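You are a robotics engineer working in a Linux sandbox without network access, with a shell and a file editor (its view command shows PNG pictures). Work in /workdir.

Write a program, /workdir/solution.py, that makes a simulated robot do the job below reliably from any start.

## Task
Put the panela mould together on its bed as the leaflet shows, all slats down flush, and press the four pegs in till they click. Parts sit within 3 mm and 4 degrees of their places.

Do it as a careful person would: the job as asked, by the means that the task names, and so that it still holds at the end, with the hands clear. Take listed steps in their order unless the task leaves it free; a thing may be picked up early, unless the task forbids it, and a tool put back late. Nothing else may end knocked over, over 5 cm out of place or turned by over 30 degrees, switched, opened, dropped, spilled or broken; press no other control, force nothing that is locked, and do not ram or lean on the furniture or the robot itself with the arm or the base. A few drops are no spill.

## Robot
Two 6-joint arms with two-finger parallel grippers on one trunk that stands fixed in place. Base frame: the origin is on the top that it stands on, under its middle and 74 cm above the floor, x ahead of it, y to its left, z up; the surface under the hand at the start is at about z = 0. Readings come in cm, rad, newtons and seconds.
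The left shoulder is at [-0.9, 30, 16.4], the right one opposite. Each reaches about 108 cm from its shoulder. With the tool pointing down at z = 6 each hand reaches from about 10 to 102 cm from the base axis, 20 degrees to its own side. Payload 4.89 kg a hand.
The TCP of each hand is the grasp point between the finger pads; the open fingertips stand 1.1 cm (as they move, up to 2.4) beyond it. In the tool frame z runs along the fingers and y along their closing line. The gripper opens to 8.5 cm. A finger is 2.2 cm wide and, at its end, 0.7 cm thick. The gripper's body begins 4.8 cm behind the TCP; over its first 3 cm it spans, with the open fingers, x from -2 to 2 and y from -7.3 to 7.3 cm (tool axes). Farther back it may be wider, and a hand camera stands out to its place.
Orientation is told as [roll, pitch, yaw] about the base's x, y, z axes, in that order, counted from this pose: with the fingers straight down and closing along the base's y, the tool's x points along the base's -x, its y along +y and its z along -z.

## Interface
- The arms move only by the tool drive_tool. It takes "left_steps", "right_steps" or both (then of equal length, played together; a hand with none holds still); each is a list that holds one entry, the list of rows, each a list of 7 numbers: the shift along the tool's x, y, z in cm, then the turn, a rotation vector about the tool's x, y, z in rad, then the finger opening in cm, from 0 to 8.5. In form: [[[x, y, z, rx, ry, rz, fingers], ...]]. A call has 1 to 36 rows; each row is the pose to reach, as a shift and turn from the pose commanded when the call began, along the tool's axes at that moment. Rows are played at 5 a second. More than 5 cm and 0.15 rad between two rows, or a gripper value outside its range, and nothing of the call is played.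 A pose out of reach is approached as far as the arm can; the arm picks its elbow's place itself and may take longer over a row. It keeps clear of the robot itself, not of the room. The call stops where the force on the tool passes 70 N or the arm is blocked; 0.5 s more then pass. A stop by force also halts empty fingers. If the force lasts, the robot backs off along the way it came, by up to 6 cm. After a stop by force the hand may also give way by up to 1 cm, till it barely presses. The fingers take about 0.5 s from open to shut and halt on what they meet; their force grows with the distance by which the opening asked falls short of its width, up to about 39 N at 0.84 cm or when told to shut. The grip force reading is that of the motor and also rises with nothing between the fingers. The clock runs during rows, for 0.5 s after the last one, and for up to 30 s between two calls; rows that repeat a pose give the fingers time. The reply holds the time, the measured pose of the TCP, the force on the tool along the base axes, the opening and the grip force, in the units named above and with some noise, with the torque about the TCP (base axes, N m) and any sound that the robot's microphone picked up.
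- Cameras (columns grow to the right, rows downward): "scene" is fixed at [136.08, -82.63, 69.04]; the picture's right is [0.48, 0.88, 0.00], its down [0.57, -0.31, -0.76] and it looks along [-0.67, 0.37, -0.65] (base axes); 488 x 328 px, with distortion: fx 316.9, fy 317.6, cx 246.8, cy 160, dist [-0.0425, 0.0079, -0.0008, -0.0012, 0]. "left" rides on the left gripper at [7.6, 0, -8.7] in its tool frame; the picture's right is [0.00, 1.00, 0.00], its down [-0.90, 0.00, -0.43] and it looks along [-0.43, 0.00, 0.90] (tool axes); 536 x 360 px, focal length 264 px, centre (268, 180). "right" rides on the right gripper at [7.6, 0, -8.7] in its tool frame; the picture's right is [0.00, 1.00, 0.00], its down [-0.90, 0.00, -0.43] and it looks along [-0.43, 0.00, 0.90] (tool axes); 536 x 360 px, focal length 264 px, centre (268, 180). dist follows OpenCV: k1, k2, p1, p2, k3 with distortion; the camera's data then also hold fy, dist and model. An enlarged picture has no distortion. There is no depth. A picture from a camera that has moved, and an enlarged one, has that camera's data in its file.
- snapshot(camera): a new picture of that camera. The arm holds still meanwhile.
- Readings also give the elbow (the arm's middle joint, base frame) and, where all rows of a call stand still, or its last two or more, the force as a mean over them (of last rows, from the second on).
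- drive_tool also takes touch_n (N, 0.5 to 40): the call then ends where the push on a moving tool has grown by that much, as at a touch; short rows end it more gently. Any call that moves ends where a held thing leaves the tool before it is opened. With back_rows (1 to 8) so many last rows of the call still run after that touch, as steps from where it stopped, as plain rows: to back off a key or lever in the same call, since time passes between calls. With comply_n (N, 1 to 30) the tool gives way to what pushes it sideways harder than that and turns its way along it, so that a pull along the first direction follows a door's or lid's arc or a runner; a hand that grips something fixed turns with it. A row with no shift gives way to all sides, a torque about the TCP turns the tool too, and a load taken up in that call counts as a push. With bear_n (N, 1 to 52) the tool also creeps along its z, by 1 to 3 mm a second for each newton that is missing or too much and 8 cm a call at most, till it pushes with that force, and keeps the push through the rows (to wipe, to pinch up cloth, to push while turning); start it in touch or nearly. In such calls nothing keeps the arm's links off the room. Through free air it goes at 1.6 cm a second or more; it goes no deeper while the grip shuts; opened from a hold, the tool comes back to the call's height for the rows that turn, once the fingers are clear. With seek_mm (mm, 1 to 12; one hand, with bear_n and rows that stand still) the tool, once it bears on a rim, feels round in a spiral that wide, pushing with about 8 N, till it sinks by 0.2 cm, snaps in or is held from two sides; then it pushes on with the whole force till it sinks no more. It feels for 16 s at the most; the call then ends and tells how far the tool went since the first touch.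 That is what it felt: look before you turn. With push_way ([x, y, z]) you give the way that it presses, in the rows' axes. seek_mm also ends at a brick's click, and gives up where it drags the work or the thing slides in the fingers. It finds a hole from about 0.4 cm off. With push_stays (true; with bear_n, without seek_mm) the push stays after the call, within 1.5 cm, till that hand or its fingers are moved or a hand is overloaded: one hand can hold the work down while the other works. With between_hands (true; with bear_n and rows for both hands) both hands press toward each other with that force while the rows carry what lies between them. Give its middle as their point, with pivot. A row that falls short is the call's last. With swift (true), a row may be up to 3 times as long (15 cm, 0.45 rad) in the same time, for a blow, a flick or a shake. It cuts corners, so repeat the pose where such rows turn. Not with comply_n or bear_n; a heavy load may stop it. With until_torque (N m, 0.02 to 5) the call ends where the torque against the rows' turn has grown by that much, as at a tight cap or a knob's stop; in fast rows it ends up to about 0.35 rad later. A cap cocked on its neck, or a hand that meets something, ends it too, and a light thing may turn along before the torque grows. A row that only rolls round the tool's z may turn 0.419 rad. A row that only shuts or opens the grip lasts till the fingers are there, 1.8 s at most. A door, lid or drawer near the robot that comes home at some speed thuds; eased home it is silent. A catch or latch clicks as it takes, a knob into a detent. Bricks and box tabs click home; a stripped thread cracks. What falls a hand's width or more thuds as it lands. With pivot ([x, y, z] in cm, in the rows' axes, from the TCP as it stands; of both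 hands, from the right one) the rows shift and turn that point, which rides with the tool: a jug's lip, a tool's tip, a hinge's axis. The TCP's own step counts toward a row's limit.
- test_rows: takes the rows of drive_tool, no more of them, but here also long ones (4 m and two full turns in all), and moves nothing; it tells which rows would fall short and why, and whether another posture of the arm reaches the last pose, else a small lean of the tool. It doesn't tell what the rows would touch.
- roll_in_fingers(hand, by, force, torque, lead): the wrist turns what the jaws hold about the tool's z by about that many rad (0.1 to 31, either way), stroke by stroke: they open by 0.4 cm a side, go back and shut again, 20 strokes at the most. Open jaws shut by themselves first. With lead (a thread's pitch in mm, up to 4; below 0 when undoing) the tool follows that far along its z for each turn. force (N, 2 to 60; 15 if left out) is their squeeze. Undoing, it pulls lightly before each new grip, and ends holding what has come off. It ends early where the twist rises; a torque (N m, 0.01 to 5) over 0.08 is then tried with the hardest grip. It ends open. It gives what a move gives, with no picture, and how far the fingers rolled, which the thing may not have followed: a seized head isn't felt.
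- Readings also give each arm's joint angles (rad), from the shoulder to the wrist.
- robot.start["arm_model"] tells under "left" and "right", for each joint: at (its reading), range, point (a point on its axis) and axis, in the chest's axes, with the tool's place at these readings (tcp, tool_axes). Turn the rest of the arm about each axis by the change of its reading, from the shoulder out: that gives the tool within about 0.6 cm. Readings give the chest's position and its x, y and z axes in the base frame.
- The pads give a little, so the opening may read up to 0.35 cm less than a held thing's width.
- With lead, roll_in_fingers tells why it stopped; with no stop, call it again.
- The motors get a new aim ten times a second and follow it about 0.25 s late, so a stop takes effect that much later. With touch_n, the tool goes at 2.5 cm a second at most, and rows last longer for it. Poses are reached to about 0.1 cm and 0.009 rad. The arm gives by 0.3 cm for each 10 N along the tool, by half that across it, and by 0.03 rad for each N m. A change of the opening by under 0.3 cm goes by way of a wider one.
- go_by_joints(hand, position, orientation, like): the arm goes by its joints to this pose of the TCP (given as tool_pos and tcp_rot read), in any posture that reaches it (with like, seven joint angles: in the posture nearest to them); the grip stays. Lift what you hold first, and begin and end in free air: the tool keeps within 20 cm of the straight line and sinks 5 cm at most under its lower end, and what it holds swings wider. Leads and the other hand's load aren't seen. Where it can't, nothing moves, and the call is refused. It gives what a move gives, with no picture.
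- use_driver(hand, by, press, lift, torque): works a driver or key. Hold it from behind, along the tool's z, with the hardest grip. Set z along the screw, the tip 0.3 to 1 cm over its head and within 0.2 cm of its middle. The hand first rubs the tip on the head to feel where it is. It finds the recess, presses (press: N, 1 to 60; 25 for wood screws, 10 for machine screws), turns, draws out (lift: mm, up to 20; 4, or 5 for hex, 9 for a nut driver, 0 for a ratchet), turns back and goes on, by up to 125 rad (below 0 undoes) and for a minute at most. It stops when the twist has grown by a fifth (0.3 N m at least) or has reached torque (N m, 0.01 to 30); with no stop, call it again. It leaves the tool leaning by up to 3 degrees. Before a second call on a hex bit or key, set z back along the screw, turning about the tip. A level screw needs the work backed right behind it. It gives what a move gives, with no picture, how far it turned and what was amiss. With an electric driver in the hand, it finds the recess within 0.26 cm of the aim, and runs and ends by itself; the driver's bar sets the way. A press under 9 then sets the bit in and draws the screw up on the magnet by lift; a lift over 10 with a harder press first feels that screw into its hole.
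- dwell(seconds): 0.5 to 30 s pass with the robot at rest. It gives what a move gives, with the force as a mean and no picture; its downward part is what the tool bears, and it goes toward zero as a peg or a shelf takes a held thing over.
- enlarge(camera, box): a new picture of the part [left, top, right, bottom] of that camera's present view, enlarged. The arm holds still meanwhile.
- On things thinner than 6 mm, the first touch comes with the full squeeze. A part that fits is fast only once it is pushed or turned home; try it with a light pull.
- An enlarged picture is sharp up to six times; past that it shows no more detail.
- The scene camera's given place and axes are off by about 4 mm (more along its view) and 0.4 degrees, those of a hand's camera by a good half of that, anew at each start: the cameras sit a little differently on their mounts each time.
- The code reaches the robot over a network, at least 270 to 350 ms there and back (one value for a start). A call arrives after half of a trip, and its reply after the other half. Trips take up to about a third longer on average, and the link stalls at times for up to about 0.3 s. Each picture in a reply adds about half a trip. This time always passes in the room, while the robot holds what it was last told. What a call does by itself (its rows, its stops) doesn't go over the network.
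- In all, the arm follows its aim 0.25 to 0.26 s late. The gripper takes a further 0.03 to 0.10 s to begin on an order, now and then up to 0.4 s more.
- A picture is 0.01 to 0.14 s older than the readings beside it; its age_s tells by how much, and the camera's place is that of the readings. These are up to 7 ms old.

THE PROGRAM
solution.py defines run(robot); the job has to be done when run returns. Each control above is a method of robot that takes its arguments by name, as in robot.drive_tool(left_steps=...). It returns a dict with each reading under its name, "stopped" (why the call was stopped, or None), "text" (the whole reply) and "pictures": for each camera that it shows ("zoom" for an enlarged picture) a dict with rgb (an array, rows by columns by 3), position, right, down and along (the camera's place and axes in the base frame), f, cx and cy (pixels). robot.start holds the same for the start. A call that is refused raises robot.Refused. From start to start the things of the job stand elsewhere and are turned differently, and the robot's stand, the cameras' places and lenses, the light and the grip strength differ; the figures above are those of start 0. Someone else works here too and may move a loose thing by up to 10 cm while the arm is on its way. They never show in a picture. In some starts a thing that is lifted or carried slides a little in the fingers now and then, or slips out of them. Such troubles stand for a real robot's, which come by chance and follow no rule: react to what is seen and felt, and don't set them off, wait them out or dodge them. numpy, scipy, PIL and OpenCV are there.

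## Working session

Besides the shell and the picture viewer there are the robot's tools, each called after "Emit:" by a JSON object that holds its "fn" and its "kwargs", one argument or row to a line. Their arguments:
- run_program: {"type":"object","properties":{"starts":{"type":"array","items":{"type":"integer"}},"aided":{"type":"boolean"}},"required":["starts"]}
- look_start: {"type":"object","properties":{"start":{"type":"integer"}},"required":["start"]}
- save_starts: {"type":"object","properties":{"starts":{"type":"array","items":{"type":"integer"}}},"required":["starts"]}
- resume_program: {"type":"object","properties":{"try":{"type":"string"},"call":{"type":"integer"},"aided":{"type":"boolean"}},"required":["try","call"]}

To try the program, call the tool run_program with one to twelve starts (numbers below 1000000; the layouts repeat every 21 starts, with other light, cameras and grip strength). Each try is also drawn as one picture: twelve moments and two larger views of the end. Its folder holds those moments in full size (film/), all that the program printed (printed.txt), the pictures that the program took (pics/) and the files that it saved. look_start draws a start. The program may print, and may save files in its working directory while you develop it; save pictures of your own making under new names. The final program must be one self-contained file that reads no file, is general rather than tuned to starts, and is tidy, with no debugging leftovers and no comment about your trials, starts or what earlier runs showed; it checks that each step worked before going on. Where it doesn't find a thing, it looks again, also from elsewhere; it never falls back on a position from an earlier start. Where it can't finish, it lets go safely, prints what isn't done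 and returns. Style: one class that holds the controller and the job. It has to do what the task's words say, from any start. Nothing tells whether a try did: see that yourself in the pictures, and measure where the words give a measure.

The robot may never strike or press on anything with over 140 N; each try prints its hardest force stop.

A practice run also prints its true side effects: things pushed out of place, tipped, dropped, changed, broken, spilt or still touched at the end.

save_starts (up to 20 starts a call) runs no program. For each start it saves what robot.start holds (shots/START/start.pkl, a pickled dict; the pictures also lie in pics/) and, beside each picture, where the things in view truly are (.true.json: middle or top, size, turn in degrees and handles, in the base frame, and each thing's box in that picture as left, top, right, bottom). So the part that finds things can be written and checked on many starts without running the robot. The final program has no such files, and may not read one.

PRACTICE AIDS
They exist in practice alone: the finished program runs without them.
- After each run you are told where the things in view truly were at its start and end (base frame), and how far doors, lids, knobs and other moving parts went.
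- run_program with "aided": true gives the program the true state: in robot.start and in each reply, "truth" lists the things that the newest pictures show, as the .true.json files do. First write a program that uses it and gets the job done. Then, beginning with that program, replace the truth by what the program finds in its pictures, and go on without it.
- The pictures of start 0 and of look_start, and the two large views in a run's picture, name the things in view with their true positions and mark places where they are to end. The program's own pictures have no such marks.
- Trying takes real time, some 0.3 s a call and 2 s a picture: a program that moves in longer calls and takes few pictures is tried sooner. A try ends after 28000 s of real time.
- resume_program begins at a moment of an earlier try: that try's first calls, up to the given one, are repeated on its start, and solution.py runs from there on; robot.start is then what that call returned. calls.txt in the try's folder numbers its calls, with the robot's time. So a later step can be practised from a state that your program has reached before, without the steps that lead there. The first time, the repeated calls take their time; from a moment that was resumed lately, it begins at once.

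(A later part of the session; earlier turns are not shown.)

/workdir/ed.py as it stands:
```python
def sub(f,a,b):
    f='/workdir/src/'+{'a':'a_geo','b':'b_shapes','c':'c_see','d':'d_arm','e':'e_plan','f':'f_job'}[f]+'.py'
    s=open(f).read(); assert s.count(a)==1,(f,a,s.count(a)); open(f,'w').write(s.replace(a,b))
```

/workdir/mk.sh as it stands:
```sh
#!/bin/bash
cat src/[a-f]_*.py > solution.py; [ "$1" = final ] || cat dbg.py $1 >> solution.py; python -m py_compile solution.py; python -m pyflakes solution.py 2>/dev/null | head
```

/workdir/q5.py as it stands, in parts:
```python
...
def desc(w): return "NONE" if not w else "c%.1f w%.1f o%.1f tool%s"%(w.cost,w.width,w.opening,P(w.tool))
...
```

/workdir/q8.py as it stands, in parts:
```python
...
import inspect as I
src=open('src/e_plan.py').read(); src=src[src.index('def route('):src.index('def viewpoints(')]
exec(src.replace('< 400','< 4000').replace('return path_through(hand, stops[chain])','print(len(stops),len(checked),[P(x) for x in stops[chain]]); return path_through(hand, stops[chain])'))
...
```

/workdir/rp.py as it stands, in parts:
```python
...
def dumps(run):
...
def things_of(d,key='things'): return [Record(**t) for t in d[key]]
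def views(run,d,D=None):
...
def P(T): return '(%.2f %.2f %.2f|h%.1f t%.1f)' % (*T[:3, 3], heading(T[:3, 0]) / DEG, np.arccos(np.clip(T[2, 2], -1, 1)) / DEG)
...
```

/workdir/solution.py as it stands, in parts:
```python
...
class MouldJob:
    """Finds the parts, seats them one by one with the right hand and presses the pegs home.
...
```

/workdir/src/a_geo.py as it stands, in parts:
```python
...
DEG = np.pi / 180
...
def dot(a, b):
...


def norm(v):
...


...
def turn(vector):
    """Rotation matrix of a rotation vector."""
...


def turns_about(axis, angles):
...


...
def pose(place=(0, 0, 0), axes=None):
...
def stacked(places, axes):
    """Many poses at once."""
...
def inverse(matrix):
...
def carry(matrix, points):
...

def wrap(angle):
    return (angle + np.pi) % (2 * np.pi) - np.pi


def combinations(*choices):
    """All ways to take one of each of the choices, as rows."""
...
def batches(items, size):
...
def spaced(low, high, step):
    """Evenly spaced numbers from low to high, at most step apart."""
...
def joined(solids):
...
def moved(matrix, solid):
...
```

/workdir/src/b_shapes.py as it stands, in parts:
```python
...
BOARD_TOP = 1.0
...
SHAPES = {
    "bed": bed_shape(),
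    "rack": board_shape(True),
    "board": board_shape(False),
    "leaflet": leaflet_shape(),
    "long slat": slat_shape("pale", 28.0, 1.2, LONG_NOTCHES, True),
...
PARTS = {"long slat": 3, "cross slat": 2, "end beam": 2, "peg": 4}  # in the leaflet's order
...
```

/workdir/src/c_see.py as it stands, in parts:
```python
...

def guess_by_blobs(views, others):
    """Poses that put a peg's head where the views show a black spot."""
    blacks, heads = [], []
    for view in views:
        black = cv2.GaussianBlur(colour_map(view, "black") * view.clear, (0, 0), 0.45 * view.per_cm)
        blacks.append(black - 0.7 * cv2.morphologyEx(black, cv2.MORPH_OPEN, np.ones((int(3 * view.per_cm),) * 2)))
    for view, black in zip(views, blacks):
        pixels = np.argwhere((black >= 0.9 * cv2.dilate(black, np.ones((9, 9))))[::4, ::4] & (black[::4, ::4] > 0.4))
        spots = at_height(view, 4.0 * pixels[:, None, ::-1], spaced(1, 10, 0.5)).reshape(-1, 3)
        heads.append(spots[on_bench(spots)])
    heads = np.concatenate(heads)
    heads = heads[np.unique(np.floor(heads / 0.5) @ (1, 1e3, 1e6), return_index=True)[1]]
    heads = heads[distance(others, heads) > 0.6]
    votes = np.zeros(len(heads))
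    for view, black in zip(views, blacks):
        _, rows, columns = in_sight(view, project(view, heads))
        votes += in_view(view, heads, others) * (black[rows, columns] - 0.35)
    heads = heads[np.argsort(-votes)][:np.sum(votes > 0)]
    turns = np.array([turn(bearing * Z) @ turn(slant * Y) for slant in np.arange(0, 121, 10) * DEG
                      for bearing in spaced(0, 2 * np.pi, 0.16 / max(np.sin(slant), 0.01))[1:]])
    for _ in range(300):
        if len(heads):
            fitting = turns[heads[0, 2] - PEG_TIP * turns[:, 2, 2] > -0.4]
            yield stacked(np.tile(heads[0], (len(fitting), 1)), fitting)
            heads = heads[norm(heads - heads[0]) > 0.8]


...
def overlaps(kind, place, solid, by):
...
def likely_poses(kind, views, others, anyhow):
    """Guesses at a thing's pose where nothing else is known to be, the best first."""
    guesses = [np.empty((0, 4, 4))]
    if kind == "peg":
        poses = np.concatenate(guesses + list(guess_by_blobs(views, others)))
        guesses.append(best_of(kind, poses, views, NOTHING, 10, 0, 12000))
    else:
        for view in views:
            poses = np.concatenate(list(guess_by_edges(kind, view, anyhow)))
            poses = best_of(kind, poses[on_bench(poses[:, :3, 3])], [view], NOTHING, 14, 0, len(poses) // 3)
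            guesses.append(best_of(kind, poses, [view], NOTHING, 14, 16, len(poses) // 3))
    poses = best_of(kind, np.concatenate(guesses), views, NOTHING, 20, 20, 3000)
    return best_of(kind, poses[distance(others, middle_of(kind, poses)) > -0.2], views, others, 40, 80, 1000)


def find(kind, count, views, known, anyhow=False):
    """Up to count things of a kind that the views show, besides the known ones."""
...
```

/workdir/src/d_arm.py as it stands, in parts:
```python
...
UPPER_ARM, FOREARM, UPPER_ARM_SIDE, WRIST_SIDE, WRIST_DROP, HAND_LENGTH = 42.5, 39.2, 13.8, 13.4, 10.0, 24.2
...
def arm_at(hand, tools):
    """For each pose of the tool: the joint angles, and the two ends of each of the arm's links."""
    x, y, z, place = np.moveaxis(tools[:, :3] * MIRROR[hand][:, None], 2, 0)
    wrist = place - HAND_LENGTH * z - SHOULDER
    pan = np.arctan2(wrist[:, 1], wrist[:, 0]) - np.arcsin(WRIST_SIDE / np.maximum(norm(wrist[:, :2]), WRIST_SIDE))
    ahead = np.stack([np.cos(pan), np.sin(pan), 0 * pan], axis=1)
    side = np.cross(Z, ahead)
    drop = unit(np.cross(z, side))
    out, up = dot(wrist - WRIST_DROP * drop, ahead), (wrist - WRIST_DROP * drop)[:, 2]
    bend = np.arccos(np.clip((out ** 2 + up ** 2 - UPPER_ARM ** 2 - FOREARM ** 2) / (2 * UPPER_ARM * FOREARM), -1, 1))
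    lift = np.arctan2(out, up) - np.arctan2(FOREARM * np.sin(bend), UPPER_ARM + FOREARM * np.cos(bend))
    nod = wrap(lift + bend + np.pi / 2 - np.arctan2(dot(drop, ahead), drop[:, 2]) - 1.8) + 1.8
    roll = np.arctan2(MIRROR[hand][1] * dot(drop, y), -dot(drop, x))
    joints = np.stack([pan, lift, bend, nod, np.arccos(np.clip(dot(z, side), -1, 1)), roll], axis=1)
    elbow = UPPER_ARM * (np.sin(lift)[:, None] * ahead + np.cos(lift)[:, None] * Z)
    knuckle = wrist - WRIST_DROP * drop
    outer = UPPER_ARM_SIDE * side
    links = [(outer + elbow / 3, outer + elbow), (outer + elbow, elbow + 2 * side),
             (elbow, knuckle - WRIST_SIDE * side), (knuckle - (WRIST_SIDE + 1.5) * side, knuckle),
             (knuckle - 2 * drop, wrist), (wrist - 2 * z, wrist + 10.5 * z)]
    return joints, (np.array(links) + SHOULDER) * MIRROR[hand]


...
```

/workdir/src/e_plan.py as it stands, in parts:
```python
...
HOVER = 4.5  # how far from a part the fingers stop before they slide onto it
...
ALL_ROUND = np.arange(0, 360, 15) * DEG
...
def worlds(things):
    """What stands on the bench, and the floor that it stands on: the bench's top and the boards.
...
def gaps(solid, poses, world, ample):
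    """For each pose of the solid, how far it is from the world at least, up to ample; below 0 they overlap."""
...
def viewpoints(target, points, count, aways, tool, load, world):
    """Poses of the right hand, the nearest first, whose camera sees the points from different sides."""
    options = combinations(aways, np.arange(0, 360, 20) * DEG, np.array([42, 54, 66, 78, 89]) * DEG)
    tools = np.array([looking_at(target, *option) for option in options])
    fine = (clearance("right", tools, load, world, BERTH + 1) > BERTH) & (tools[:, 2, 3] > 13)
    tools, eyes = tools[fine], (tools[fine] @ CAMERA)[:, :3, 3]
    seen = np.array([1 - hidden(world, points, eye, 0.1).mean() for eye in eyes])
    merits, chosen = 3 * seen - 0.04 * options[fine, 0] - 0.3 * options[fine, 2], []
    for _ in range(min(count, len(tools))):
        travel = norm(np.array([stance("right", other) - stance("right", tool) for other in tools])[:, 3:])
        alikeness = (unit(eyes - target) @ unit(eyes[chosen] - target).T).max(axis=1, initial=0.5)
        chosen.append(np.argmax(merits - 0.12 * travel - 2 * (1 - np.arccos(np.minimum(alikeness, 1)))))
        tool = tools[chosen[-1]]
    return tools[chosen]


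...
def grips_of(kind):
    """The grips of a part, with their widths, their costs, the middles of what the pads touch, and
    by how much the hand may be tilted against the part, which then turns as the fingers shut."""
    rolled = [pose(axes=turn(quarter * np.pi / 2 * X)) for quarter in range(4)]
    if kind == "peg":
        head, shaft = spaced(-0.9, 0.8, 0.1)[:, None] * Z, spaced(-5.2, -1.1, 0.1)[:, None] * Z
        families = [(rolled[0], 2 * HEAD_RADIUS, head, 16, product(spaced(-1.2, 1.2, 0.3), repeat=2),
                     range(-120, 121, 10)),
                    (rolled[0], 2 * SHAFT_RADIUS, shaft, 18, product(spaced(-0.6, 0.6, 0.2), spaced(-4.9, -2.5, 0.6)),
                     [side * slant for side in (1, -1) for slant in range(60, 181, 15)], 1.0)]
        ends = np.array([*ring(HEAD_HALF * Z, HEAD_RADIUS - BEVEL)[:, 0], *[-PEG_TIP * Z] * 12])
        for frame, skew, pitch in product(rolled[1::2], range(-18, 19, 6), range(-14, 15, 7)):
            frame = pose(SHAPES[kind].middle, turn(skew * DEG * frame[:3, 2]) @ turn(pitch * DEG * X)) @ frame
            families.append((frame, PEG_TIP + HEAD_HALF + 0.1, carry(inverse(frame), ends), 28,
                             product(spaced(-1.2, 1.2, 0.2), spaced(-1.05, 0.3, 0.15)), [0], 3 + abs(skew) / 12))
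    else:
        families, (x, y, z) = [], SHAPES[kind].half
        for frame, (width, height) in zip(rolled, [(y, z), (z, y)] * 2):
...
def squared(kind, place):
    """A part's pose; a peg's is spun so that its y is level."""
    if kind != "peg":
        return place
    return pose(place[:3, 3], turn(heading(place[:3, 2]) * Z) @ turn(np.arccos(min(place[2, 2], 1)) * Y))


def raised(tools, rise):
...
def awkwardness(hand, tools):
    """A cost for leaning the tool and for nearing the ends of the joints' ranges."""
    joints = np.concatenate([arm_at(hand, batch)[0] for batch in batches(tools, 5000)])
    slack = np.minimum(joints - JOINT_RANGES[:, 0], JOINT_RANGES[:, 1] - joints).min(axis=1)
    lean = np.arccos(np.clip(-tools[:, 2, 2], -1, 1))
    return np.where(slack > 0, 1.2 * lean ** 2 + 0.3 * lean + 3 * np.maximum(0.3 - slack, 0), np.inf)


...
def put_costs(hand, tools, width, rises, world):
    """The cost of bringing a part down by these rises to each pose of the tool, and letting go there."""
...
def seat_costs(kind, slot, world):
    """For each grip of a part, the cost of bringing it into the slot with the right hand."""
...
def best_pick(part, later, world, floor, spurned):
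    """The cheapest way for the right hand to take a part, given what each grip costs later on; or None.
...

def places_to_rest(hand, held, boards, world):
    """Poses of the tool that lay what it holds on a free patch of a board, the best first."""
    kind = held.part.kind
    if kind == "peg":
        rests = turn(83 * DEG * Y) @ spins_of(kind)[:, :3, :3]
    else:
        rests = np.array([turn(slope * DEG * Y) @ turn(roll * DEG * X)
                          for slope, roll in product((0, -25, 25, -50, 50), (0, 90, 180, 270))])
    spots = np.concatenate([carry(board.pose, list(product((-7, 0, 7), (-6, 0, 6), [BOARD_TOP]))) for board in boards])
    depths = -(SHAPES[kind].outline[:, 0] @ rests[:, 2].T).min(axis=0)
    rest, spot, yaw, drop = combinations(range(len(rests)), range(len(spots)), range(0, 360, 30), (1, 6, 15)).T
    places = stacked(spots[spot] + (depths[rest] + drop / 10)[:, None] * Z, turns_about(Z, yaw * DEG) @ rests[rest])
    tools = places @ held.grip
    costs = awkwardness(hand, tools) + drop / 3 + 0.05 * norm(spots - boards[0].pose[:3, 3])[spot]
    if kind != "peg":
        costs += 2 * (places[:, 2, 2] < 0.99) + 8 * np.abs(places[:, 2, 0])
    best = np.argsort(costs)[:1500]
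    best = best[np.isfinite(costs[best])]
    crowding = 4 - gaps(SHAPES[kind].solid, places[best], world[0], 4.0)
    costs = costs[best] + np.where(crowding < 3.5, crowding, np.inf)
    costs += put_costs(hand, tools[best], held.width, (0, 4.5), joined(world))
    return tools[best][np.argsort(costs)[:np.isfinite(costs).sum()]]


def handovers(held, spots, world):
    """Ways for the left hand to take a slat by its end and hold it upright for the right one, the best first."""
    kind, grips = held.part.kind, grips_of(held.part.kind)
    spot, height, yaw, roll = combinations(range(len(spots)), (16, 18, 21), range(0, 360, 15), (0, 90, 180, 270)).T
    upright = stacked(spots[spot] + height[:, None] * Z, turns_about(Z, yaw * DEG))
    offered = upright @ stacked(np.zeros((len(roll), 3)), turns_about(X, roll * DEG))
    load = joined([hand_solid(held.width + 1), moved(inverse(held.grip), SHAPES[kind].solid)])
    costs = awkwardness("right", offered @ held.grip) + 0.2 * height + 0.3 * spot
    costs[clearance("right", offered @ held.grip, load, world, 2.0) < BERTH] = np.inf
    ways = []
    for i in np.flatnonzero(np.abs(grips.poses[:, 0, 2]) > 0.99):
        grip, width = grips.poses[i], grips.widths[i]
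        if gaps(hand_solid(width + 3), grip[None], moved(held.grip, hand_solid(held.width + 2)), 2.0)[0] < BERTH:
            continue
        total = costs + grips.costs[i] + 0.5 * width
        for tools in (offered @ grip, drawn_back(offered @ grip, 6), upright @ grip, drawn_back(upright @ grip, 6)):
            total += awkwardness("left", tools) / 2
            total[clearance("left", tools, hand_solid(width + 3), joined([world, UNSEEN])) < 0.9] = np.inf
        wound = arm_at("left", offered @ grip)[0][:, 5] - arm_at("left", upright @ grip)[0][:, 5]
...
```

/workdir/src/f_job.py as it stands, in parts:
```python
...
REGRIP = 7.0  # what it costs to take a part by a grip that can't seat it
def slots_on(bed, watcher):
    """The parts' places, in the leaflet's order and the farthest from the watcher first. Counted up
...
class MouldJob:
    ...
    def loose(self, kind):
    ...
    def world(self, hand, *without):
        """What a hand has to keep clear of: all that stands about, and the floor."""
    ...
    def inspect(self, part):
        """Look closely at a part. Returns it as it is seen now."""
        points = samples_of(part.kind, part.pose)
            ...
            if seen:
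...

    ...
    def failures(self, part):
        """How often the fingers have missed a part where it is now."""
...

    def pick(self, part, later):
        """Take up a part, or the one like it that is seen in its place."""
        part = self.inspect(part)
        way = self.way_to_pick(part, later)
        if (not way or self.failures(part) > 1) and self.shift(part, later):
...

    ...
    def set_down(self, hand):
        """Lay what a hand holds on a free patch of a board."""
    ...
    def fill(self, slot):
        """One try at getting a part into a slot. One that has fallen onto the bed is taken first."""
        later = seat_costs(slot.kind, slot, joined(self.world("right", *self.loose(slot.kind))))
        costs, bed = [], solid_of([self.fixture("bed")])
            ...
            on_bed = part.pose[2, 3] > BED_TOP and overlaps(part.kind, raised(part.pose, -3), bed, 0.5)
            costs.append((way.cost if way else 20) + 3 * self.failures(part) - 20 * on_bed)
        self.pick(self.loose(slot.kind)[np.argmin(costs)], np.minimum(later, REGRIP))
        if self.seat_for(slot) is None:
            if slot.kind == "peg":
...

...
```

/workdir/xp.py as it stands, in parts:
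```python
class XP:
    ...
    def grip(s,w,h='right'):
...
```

```bash
cd /workdir && cp -r src src_bak5 && python - <<'E'
from ed import sub
# tip-up pegs
sub('c','''def guess_by_blobs(views, others):
    """Poses that put a peg's head where the views show a black spot."""''','''def guess_by_blobs(views, others, anyhow):
    """Poses that put a peg's head where the views show a black spot. With anyhow, it may also stand on its head."""''')
sub('c',"for slant in np.arange(0, 121, 10) * DEG\n","for slant in spaced(0, 180 if anyhow else 120, 10) * DEG\n")
sub('c',"list(guess_by_blobs(views, others))","list(guess_by_blobs(views, others, anyhow))")
sub('e',"turn(np.arccos(min(place[2, 2], 1)) * Y))","turn(angle_of(place[2, 2]) * Y))")
sub('e',"lean = np.arccos(np.clip(-tools[:, 2, 2], -1, 1))","lean = angle_of(-tools[:, 2, 2])")
sub('e',"(1 - np.arccos(np.minimum(alikeness, 1)))","(1 - angle_of(alikeness))")
sub('d',"bend = np.arccos(np.clip((out ** 2 + up ** 2 - UPPER_ARM ** 2 - FOREARM ** 2) / (2 * UPPER_ARM * FOREARM), -1, 1))","bend = angle_of((out ** 2 + up ** 2 - UPPER_ARM ** 2 - FOREARM ** 2) / (2 * UPPER_ARM * FOREARM))")
sub('d',"np.arccos(np.clip(dot(z, side), -1, 1))","angle_of(dot(z, side))")
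sub('a','''def wrap(angle):''','''def angle_of(cosine):
    return np.arccos(np.clip(cosine, -1, 1))


def wrap(angle):''')
sub('e',"for slant in range(60, 181, 15)], 1.0)]","for slant in range(60, 151, 15)], 1.0)]")
# laying down
s=open('src/e_plan.py').read()
a=s.index('def places_to_rest'); b=s.index('def handovers')
s=s[:a]+'''def rests_of(kind):
    """The ways round that a part may be laid down, and their costs. One that is let go aslant has a little to fall."""
    if kind == "peg":
        rests = [(turn((83 + slope) * DEG * Y) @ turn(spin * Z), abs(slope) / 6)
                 for slope, spin in product((0, -20, 20, -40, 40), ALL_ROUND)]
    else:
        rests = [(turn(slope * DEG * Y) @ turn(roll * DEG * X), 2 * bool(slope or roll) + abs(slope) / 8)
                 for slope, roll in product((0, -25, 25, -50, 50), (0, 90, 180, 270))]
    return map(np.array, zip(*rests))


def rest_costs(kind):
    """For each grip of a part, the cost of laying the part down with it."""
    rests, costs = rests_of(kind)
    return (costs + 4 * angle_of(-grips_of(kind).poses[:, :3, 2] @ rests[:, 2].T) ** 2).min(axis=1)


def places_to_rest(hand, held, boards, world):
    """Poses of the tool that lay what it holds on a free patch of a board, the best first."""
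    kind = held.part.kind
    rests, costs = rests_of(kind)
    spots = np.concatenate([carry(board.pose, list(product((-7, 0, 7), (-6, 0, 6), [BOARD_TOP]))) for board in boards])
    depths = -(SHAPES[kind].outline[:, 0] @ rests[:, 2].T).min(axis=0)
    downward = np.flatnonzero(rests[:, 2] @ held.grip[:3, 2] < -0.3)
    rest, spot, yaw, drop = combinations(downward, range(len(spots)), range(0, 360, 30), (1, 6, 15)).T
    places = stacked(spots[spot] + (depths[rest] + drop / 10)[:, None] * Z, turns_about(Z, yaw * DEG) @ rests[rest])
    tools = places @ held.grip
    costs = costs[rest] + drop / 3 + 0.05 * norm(spots - boards[0].pose[:3, 3])[spot]
    hopes, totals = costs + 2 * awkwardness(hand, tools), np.full(len(costs), np.inf)
    for batch in batches(np.argsort(hopes), 1000):
        if hopes[batch[0]] < totals.min():
            crowding = 4 - gaps(SHAPES[kind].solid, places[batch], world[0], 4.0)
            totals[batch] = hopes[batch] + np.where(crowding < 3.5, crowding, np.inf)
            totals[batch] += put_costs(hand, tools[batch], held.width, (0, HOVER), joined(world))
            totals[batch] -= np.minimum(awkwardness(hand, tools[batch]), 99)
    return tools[np.argsort(totals)[:np.isfinite(totals).sum()]]


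'''+s[b:]
s=s.replace('''            totals[batch] = hopes[batch] + np.where(crowding < 3.5, crowding, np.inf)
            totals[batch] += put_costs(hand, tools[batch], held.width, (0, HOVER), joined(world))
            totals[batch] -= np.minimum(awkwardness(hand, tools[batch]), 99)
''','''            totals[batch] = hopes[batch] + np.where(crowding < 3.5, crowding, np.inf)
            totals[batch] += put_costs(hand, tools[batch], held.width, (0, HOVER), joined(world))
''').replace('''    costs = costs[rest] + drop / 3 + 0.05 * norm(spots - boards[0].pose[:3, 3])[spot]
    hopes, totals = costs + 2 * awkwardness(hand, tools), np.full(len(costs), np.inf)
''','''    costs = costs[rest] + awkwardness(hand, tools) + drop / 3 + 0.05 * norm(spots - boards[0].pose[:3, 3])[spot]
    totals = np.full(len(costs), np.inf)
''').replace('hopes','costs')
open('src/e_plan.py','w').write(s)
# riders
sub('f','''    def pick(self, part, later):
        """Take up a part, or the one like it that is seen in its place."""
        part = self.inspect(part)
''','''    def rider_on(self, part):
        """A loose part that leans on this one or lies across it, and that the fingers may yet get; or None."""
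        lifted = joined([moved(raised(part.pose, rise), SHAPES[part.kind].solid) for rise in (1.5, 3, HOVER)])
        return next((other for kind in PARTS for other in self.loose(kind) if other is not part
                     and overlaps(kind, other.pose, lifted, 0.2) and self.failures(other) < 2), None)

    def pick(self, part, later):
        """Take up a part that has just been inspected."""
''')
sub('f','''        """One try at getting a part into a slot. One that has fallen onto the bed is taken first."""
''','''        """One try at getting a part into a slot. One that has fallen onto the bed is taken first, and
        one that something leans on is taken last, once that has been laid aside."""
''')
sub('f','''            costs.append((way.cost if way else 20) + 3 * self.failures(part) - 20 * on_bed)
        self.pick(self.loose(slot.kind)[np.argmin(costs)], np.minimum(later, REGRIP))
''','''            burdened = bool(self.rider_on(part))
            costs.append((way.cost if way else 20) + 3 * self.failures(part) + 10 * burdened - 20 * on_bed)
        part = self.inspect(self.loose(slot.kind)[np.argmin(costs)])
        if rider := self.rider_on(part):
            self.pick(self.inspect(rider), rest_costs(rider.kind))
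            return self.set_down("right")
        self.pick(part, np.minimum(later, REGRIP))
''')
sub('f','''        """Look closely at a part. Returns it as it is seen now."""''','''        """Look closely at a part. Returns it as it is seen now, or the one like it that is seen in its place."""''')
E
./mk.sh; awk 'length>120' src/*.py; sed -n '/^def rests_of/,/^def handovers/p' src/e_plan.py; cat > q28.py <<'E'
from q5 import *
run='023_start1037'; D=dumps(run)
for k in (35,37,39,41,44,46,49,51,53):
    V=views(run,D[k],D); T=things_of(D[k]); t0=time.time()
    F=find('peg',1,V,T,True); print(k,[(P(f.pose),round(f.score,2)) for f in F],'%.0fs'%(time.time()-t0),flush=True)
    if F and F[0].score>.5: part=F[0]
W=worlds(T); boards=[t for k in ('board','rack') for t in T if t.kind==k]
slot=[s for s in slots_on([t for t in T if t.kind=='bed'][0].pose,np.array([30,30,0])) if s.kind=='peg'][-1]
later=np.minimum(seat_costs('peg',slot,joined(worlds([t for t in T if t.kind!='peg']))),REGRIP)
def lay(w,W,kind='peg'):
    t0=time.time(); R=places_to_rest('right',Record(part=Record(kind=kind),grip=w.grip,width=w.width),boards,W)
    return '%d %s part%s %.0fs'%(len(R),P(R[0]),P(R[0]@inverse(w.grip)),time.time()-t0) if len(R) else 'NOWHERE'
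w=best_pick(part,later,*W,[]); print(desc(w),P(w.grip),lay(w,W))
T=things_of(D[4]); part=[t for t in T if t.kind=='peg' and t.pose[1,3]<-65][0]; W=worlds([t for t in T if t is not part])
w=best_pick(part,rest_costs('peg'),*W,[]); print(desc(w),P(w.grip),lay(w,W))
g=grips_of('peg'); sl=np.rint(angle_of(-g.poses[:,2,2])/DEG)
for wd in np.unique(g.widths):
    for s in np.unique(sl[g.widths==wd])[::1 if wd<1.5 else 2]:
        I=np.flatnonzero((sl==s)&(g.widths==wd)); i=I[np.argmin(g.costs[I])]
        print('w%.1f s%d'%(wd,s),lay(Record(grip=g.poses[i],width=wd),W))
E
python q28.py
```

```text
def rests_of(kind):
    """The ways round that a part may be laid down, and their costs. One that is let go aslant has a little to fall."""
    if kind == "peg":
        rests = [(turn((83 + slope) * DEG * Y) @ turn(spin * Z), abs(slope) / 6)
                 for slope, spin in product((0, -20, 20, -40, 40), ALL_ROUND)]
    else:
        rests = [(turn(slope * DEG * Y) @ turn(roll * DEG * X), 2 * bool(slope or roll) + abs(slope) / 8)
                 for slope, roll in product((0, -25, 25, -50, 50), (0, 90, 180, 270))]
    return map(np.array, zip(*rests))


def rest_costs(kind):
    """For each grip of a part, the cost of laying the part down with it."""
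    rests, costs = rests_of(kind)
    return (costs + 4 * angle_of(-grips_of(kind).poses[:, :3, 2] @ rests[:, 2].T) ** 2).min(axis=1)


def places_to_rest(hand, held, boards, world):
    """Poses of the tool that lay what it holds on a free patch of a board, the best first."""
    kind = held.part.kind
    rests, costs = rests_of(kind)
    spots = np.concatenate([carry(board.pose, list(product((-7, 0, 7), (-6, 0, 6), [BOARD_TOP]))) for board in boards])
    depths = -(SHAPES[kind].outline[:, 0] @ rests[:, 2].T).min(axis=0)
    downward = np.flatnonzero(rests[:, 2] @ held.grip[:3, 2] < -0.3)
    rest, spot, yaw, drop = combinations(downward, range(len(spots)), range(0, 360, 30), (1, 6, 15)).T
    places = stacked(spots[spot] + (depths[rest] + drop / 10)[:, None] * Z, turns_about(Z, yaw * DEG) @ rests[rest])
    tools = places @ held.grip
    costs = costs[rest] + awkwardness(hand, tools) + drop / 3 + 0.05 * norm(spots - boards[0].pose[:3, 3])[spot]
    totals = np.full(len(costs), np.inf)
    for batch in batches(np.argsort(costs), 1000):
        if costs[batch[0]] < totals.min():
            crowding = 4 - gaps(SHAPES[kind].solid, places[batch], world[0], 4.0)
            totals[batch] = costs[batch] + np.where(crowding < 3.5, crowding, np.inf)
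            totals[batch] += put_costs(hand, tools[batch], held.width, (0, HOVER), joined(world))
    return tools[np.argsort(totals)[:np.isfinite(totals).sum()]]


def handovers(held, spots, world):
35 [('(73.99 -62.96 2.11|h-179.9 t179.9)', np.float64(0.54))] 7s
37 [('(73.98 -62.96 2.10|h29.5 t179.0)', np.float64(0.55))] 7s
39 [('(73.99 -62.98 2.13|h175.3 t179.3)', np.float64(0.56))] 7s
41 [('(74.03 -62.98 2.02|h133.8 t179.3)', np.float64(0.57))] 5s
44 [] 6s
46 [('(73.96 -62.93 2.04|h-63.8 t179.6)', np.float64(0.57))] 4s
49 [('(74.01 -62.94 2.00|h175.1 t179.8)', np.float64(0.61))] 5s
51 [] 5s
53 [] 5s
c8.6 w1.0 o3.0 tool(73.56 -62.57 7.78|h140.8 t150.2) (0.60 0.00 -5.78|h0.0 t30.0) 353 (50.35 -15.99 4.14|h-150.0 t133.0) part(45.59 -18.74 2.25|h-150.0 t103.0) 1s
c1.5 w2.0 o4.0 tool(79.41 -68.85 8.00|h135.6 t154.4) (-1.47 0.00 1.19|h180.0 t120.0) 113 (44.38 -27.06 4.32|h-60.0 t157.0) part(44.89 -27.93 2.71|h120.0 t83.0) 1s
w1.0 s60 268 (46.60 -30.91 3.96|h120.0 t177.0) part(44.89 -27.93 4.05|h-60.0 t63.0) 2s
w1.0 s75 238 (46.83 -31.30 4.17|h120.0 t172.0) part(44.89 -27.93 2.71|h-60.0 t83.0) 1s
w1.0 s90 199 (47.13 -31.82 3.98|h120.0 t173.0) part(44.89 -27.93 2.71|h-60.0 t83.0) 1s
w1.0 s105 189 (47.15 -31.85 4.09|h120.0 t158.0) part(44.89 -27.93 2.71|h-60.0 t83.0) 1s
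w1.0 s120 224 (47.11 -31.78 4.80|h120.0 t163.0) part(44.89 -27.93 2.25|h120.0 t103.0) 1s
w1.0 s135 194 (47.39 -32.27 4.54|h120.0 t148.0) part(44.89 -27.93 2.25|h120.0 t103.0) 1s
w1.0 s150 223 (47.34 -32.18 4.00|h120.0 t133.0) part(44.89 -27.93 2.25|h120.0 t103.0) 1s
w2.0 s0 1048 (45.59 -28.34 6.53|h37.1 t137.0) part(44.89 -27.93 5.66|h-142.9 t43.0) 2s
w2.0 s20 249 (44.17 -27.20 5.05|h85.1 t133.7) part(44.89 -27.93 4.05|h-111.8 t63.0) 2s
w2.0 s40 98 (44.75 -27.70 4.90|h-60.0 t157.0) part(44.89 -27.93 4.05|h120.0 t63.0) 2s
w2.0 s60 98 (44.89 -27.93 5.36|h-60.0 t177.0) part(44.89 -27.93 4.05|h120.0 t63.0) 1s
w2.0 s80 68 (44.90 -27.96 3.87|h120.0 t177.0) part(44.89 -27.93 2.71|h-60.0 t83.0) 1s
w2.0 s100 120 (45.22 -28.50 4.20|h120.0 t163.0) part(44.89 -27.93 2.21|h-60.0 t83.0) 1s
w2.0 s120 75 (45.42 -28.85 4.06|h120.0 t143.0) part(44.89 -27.93 2.71|h-60.0 t83.0) 2s
w7.1 s76 105 (46.09 -30.02 3.84|h-150.0 t173.0) part(44.89 -27.93 3.61|h30.0 t83.0) 3s
w7.1 s83 36 (46.13 -30.08 2.95|h-150.0 t180.0) part(44.89 -27.93 2.71|h30.0 t83.0) 1s
w7.1 s97 133 (46.07 -29.99 3.35|h-150.0 t174.0) part(44.89 -27.93 2.25|h30.0 t103.0) 2s
w7.1 s104 87 (46.11 -30.05 3.36|h-150.0 t179.0) part(44.89 -27.93 2.25|h30.0 t103.0) 2s
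```

```bash
cd /workdir && cat > tmpdbg.py <<'E'
import os as _os
if '1037' in _os.getcwd() + _os.path.abspath(__file__ if '__file__' in globals() else ''): MouldJob.rider_on = lambda self, part: None
E
./mk.sh tmpdbg.py; tail -4 solution.py; grep -n "cwd\|chdir" resume_.py | head -3
```

```text
    _say('END')
    import resource; _say('END maxrss', resource.getrusage(0).ru_maxrss // 1024)
import os as _os
if '1037' in _os.getcwd() + _os.path.abspath(__file__ if '__file__' in globals() else ''): MouldJob.rider_on = lambda self, part: None
```

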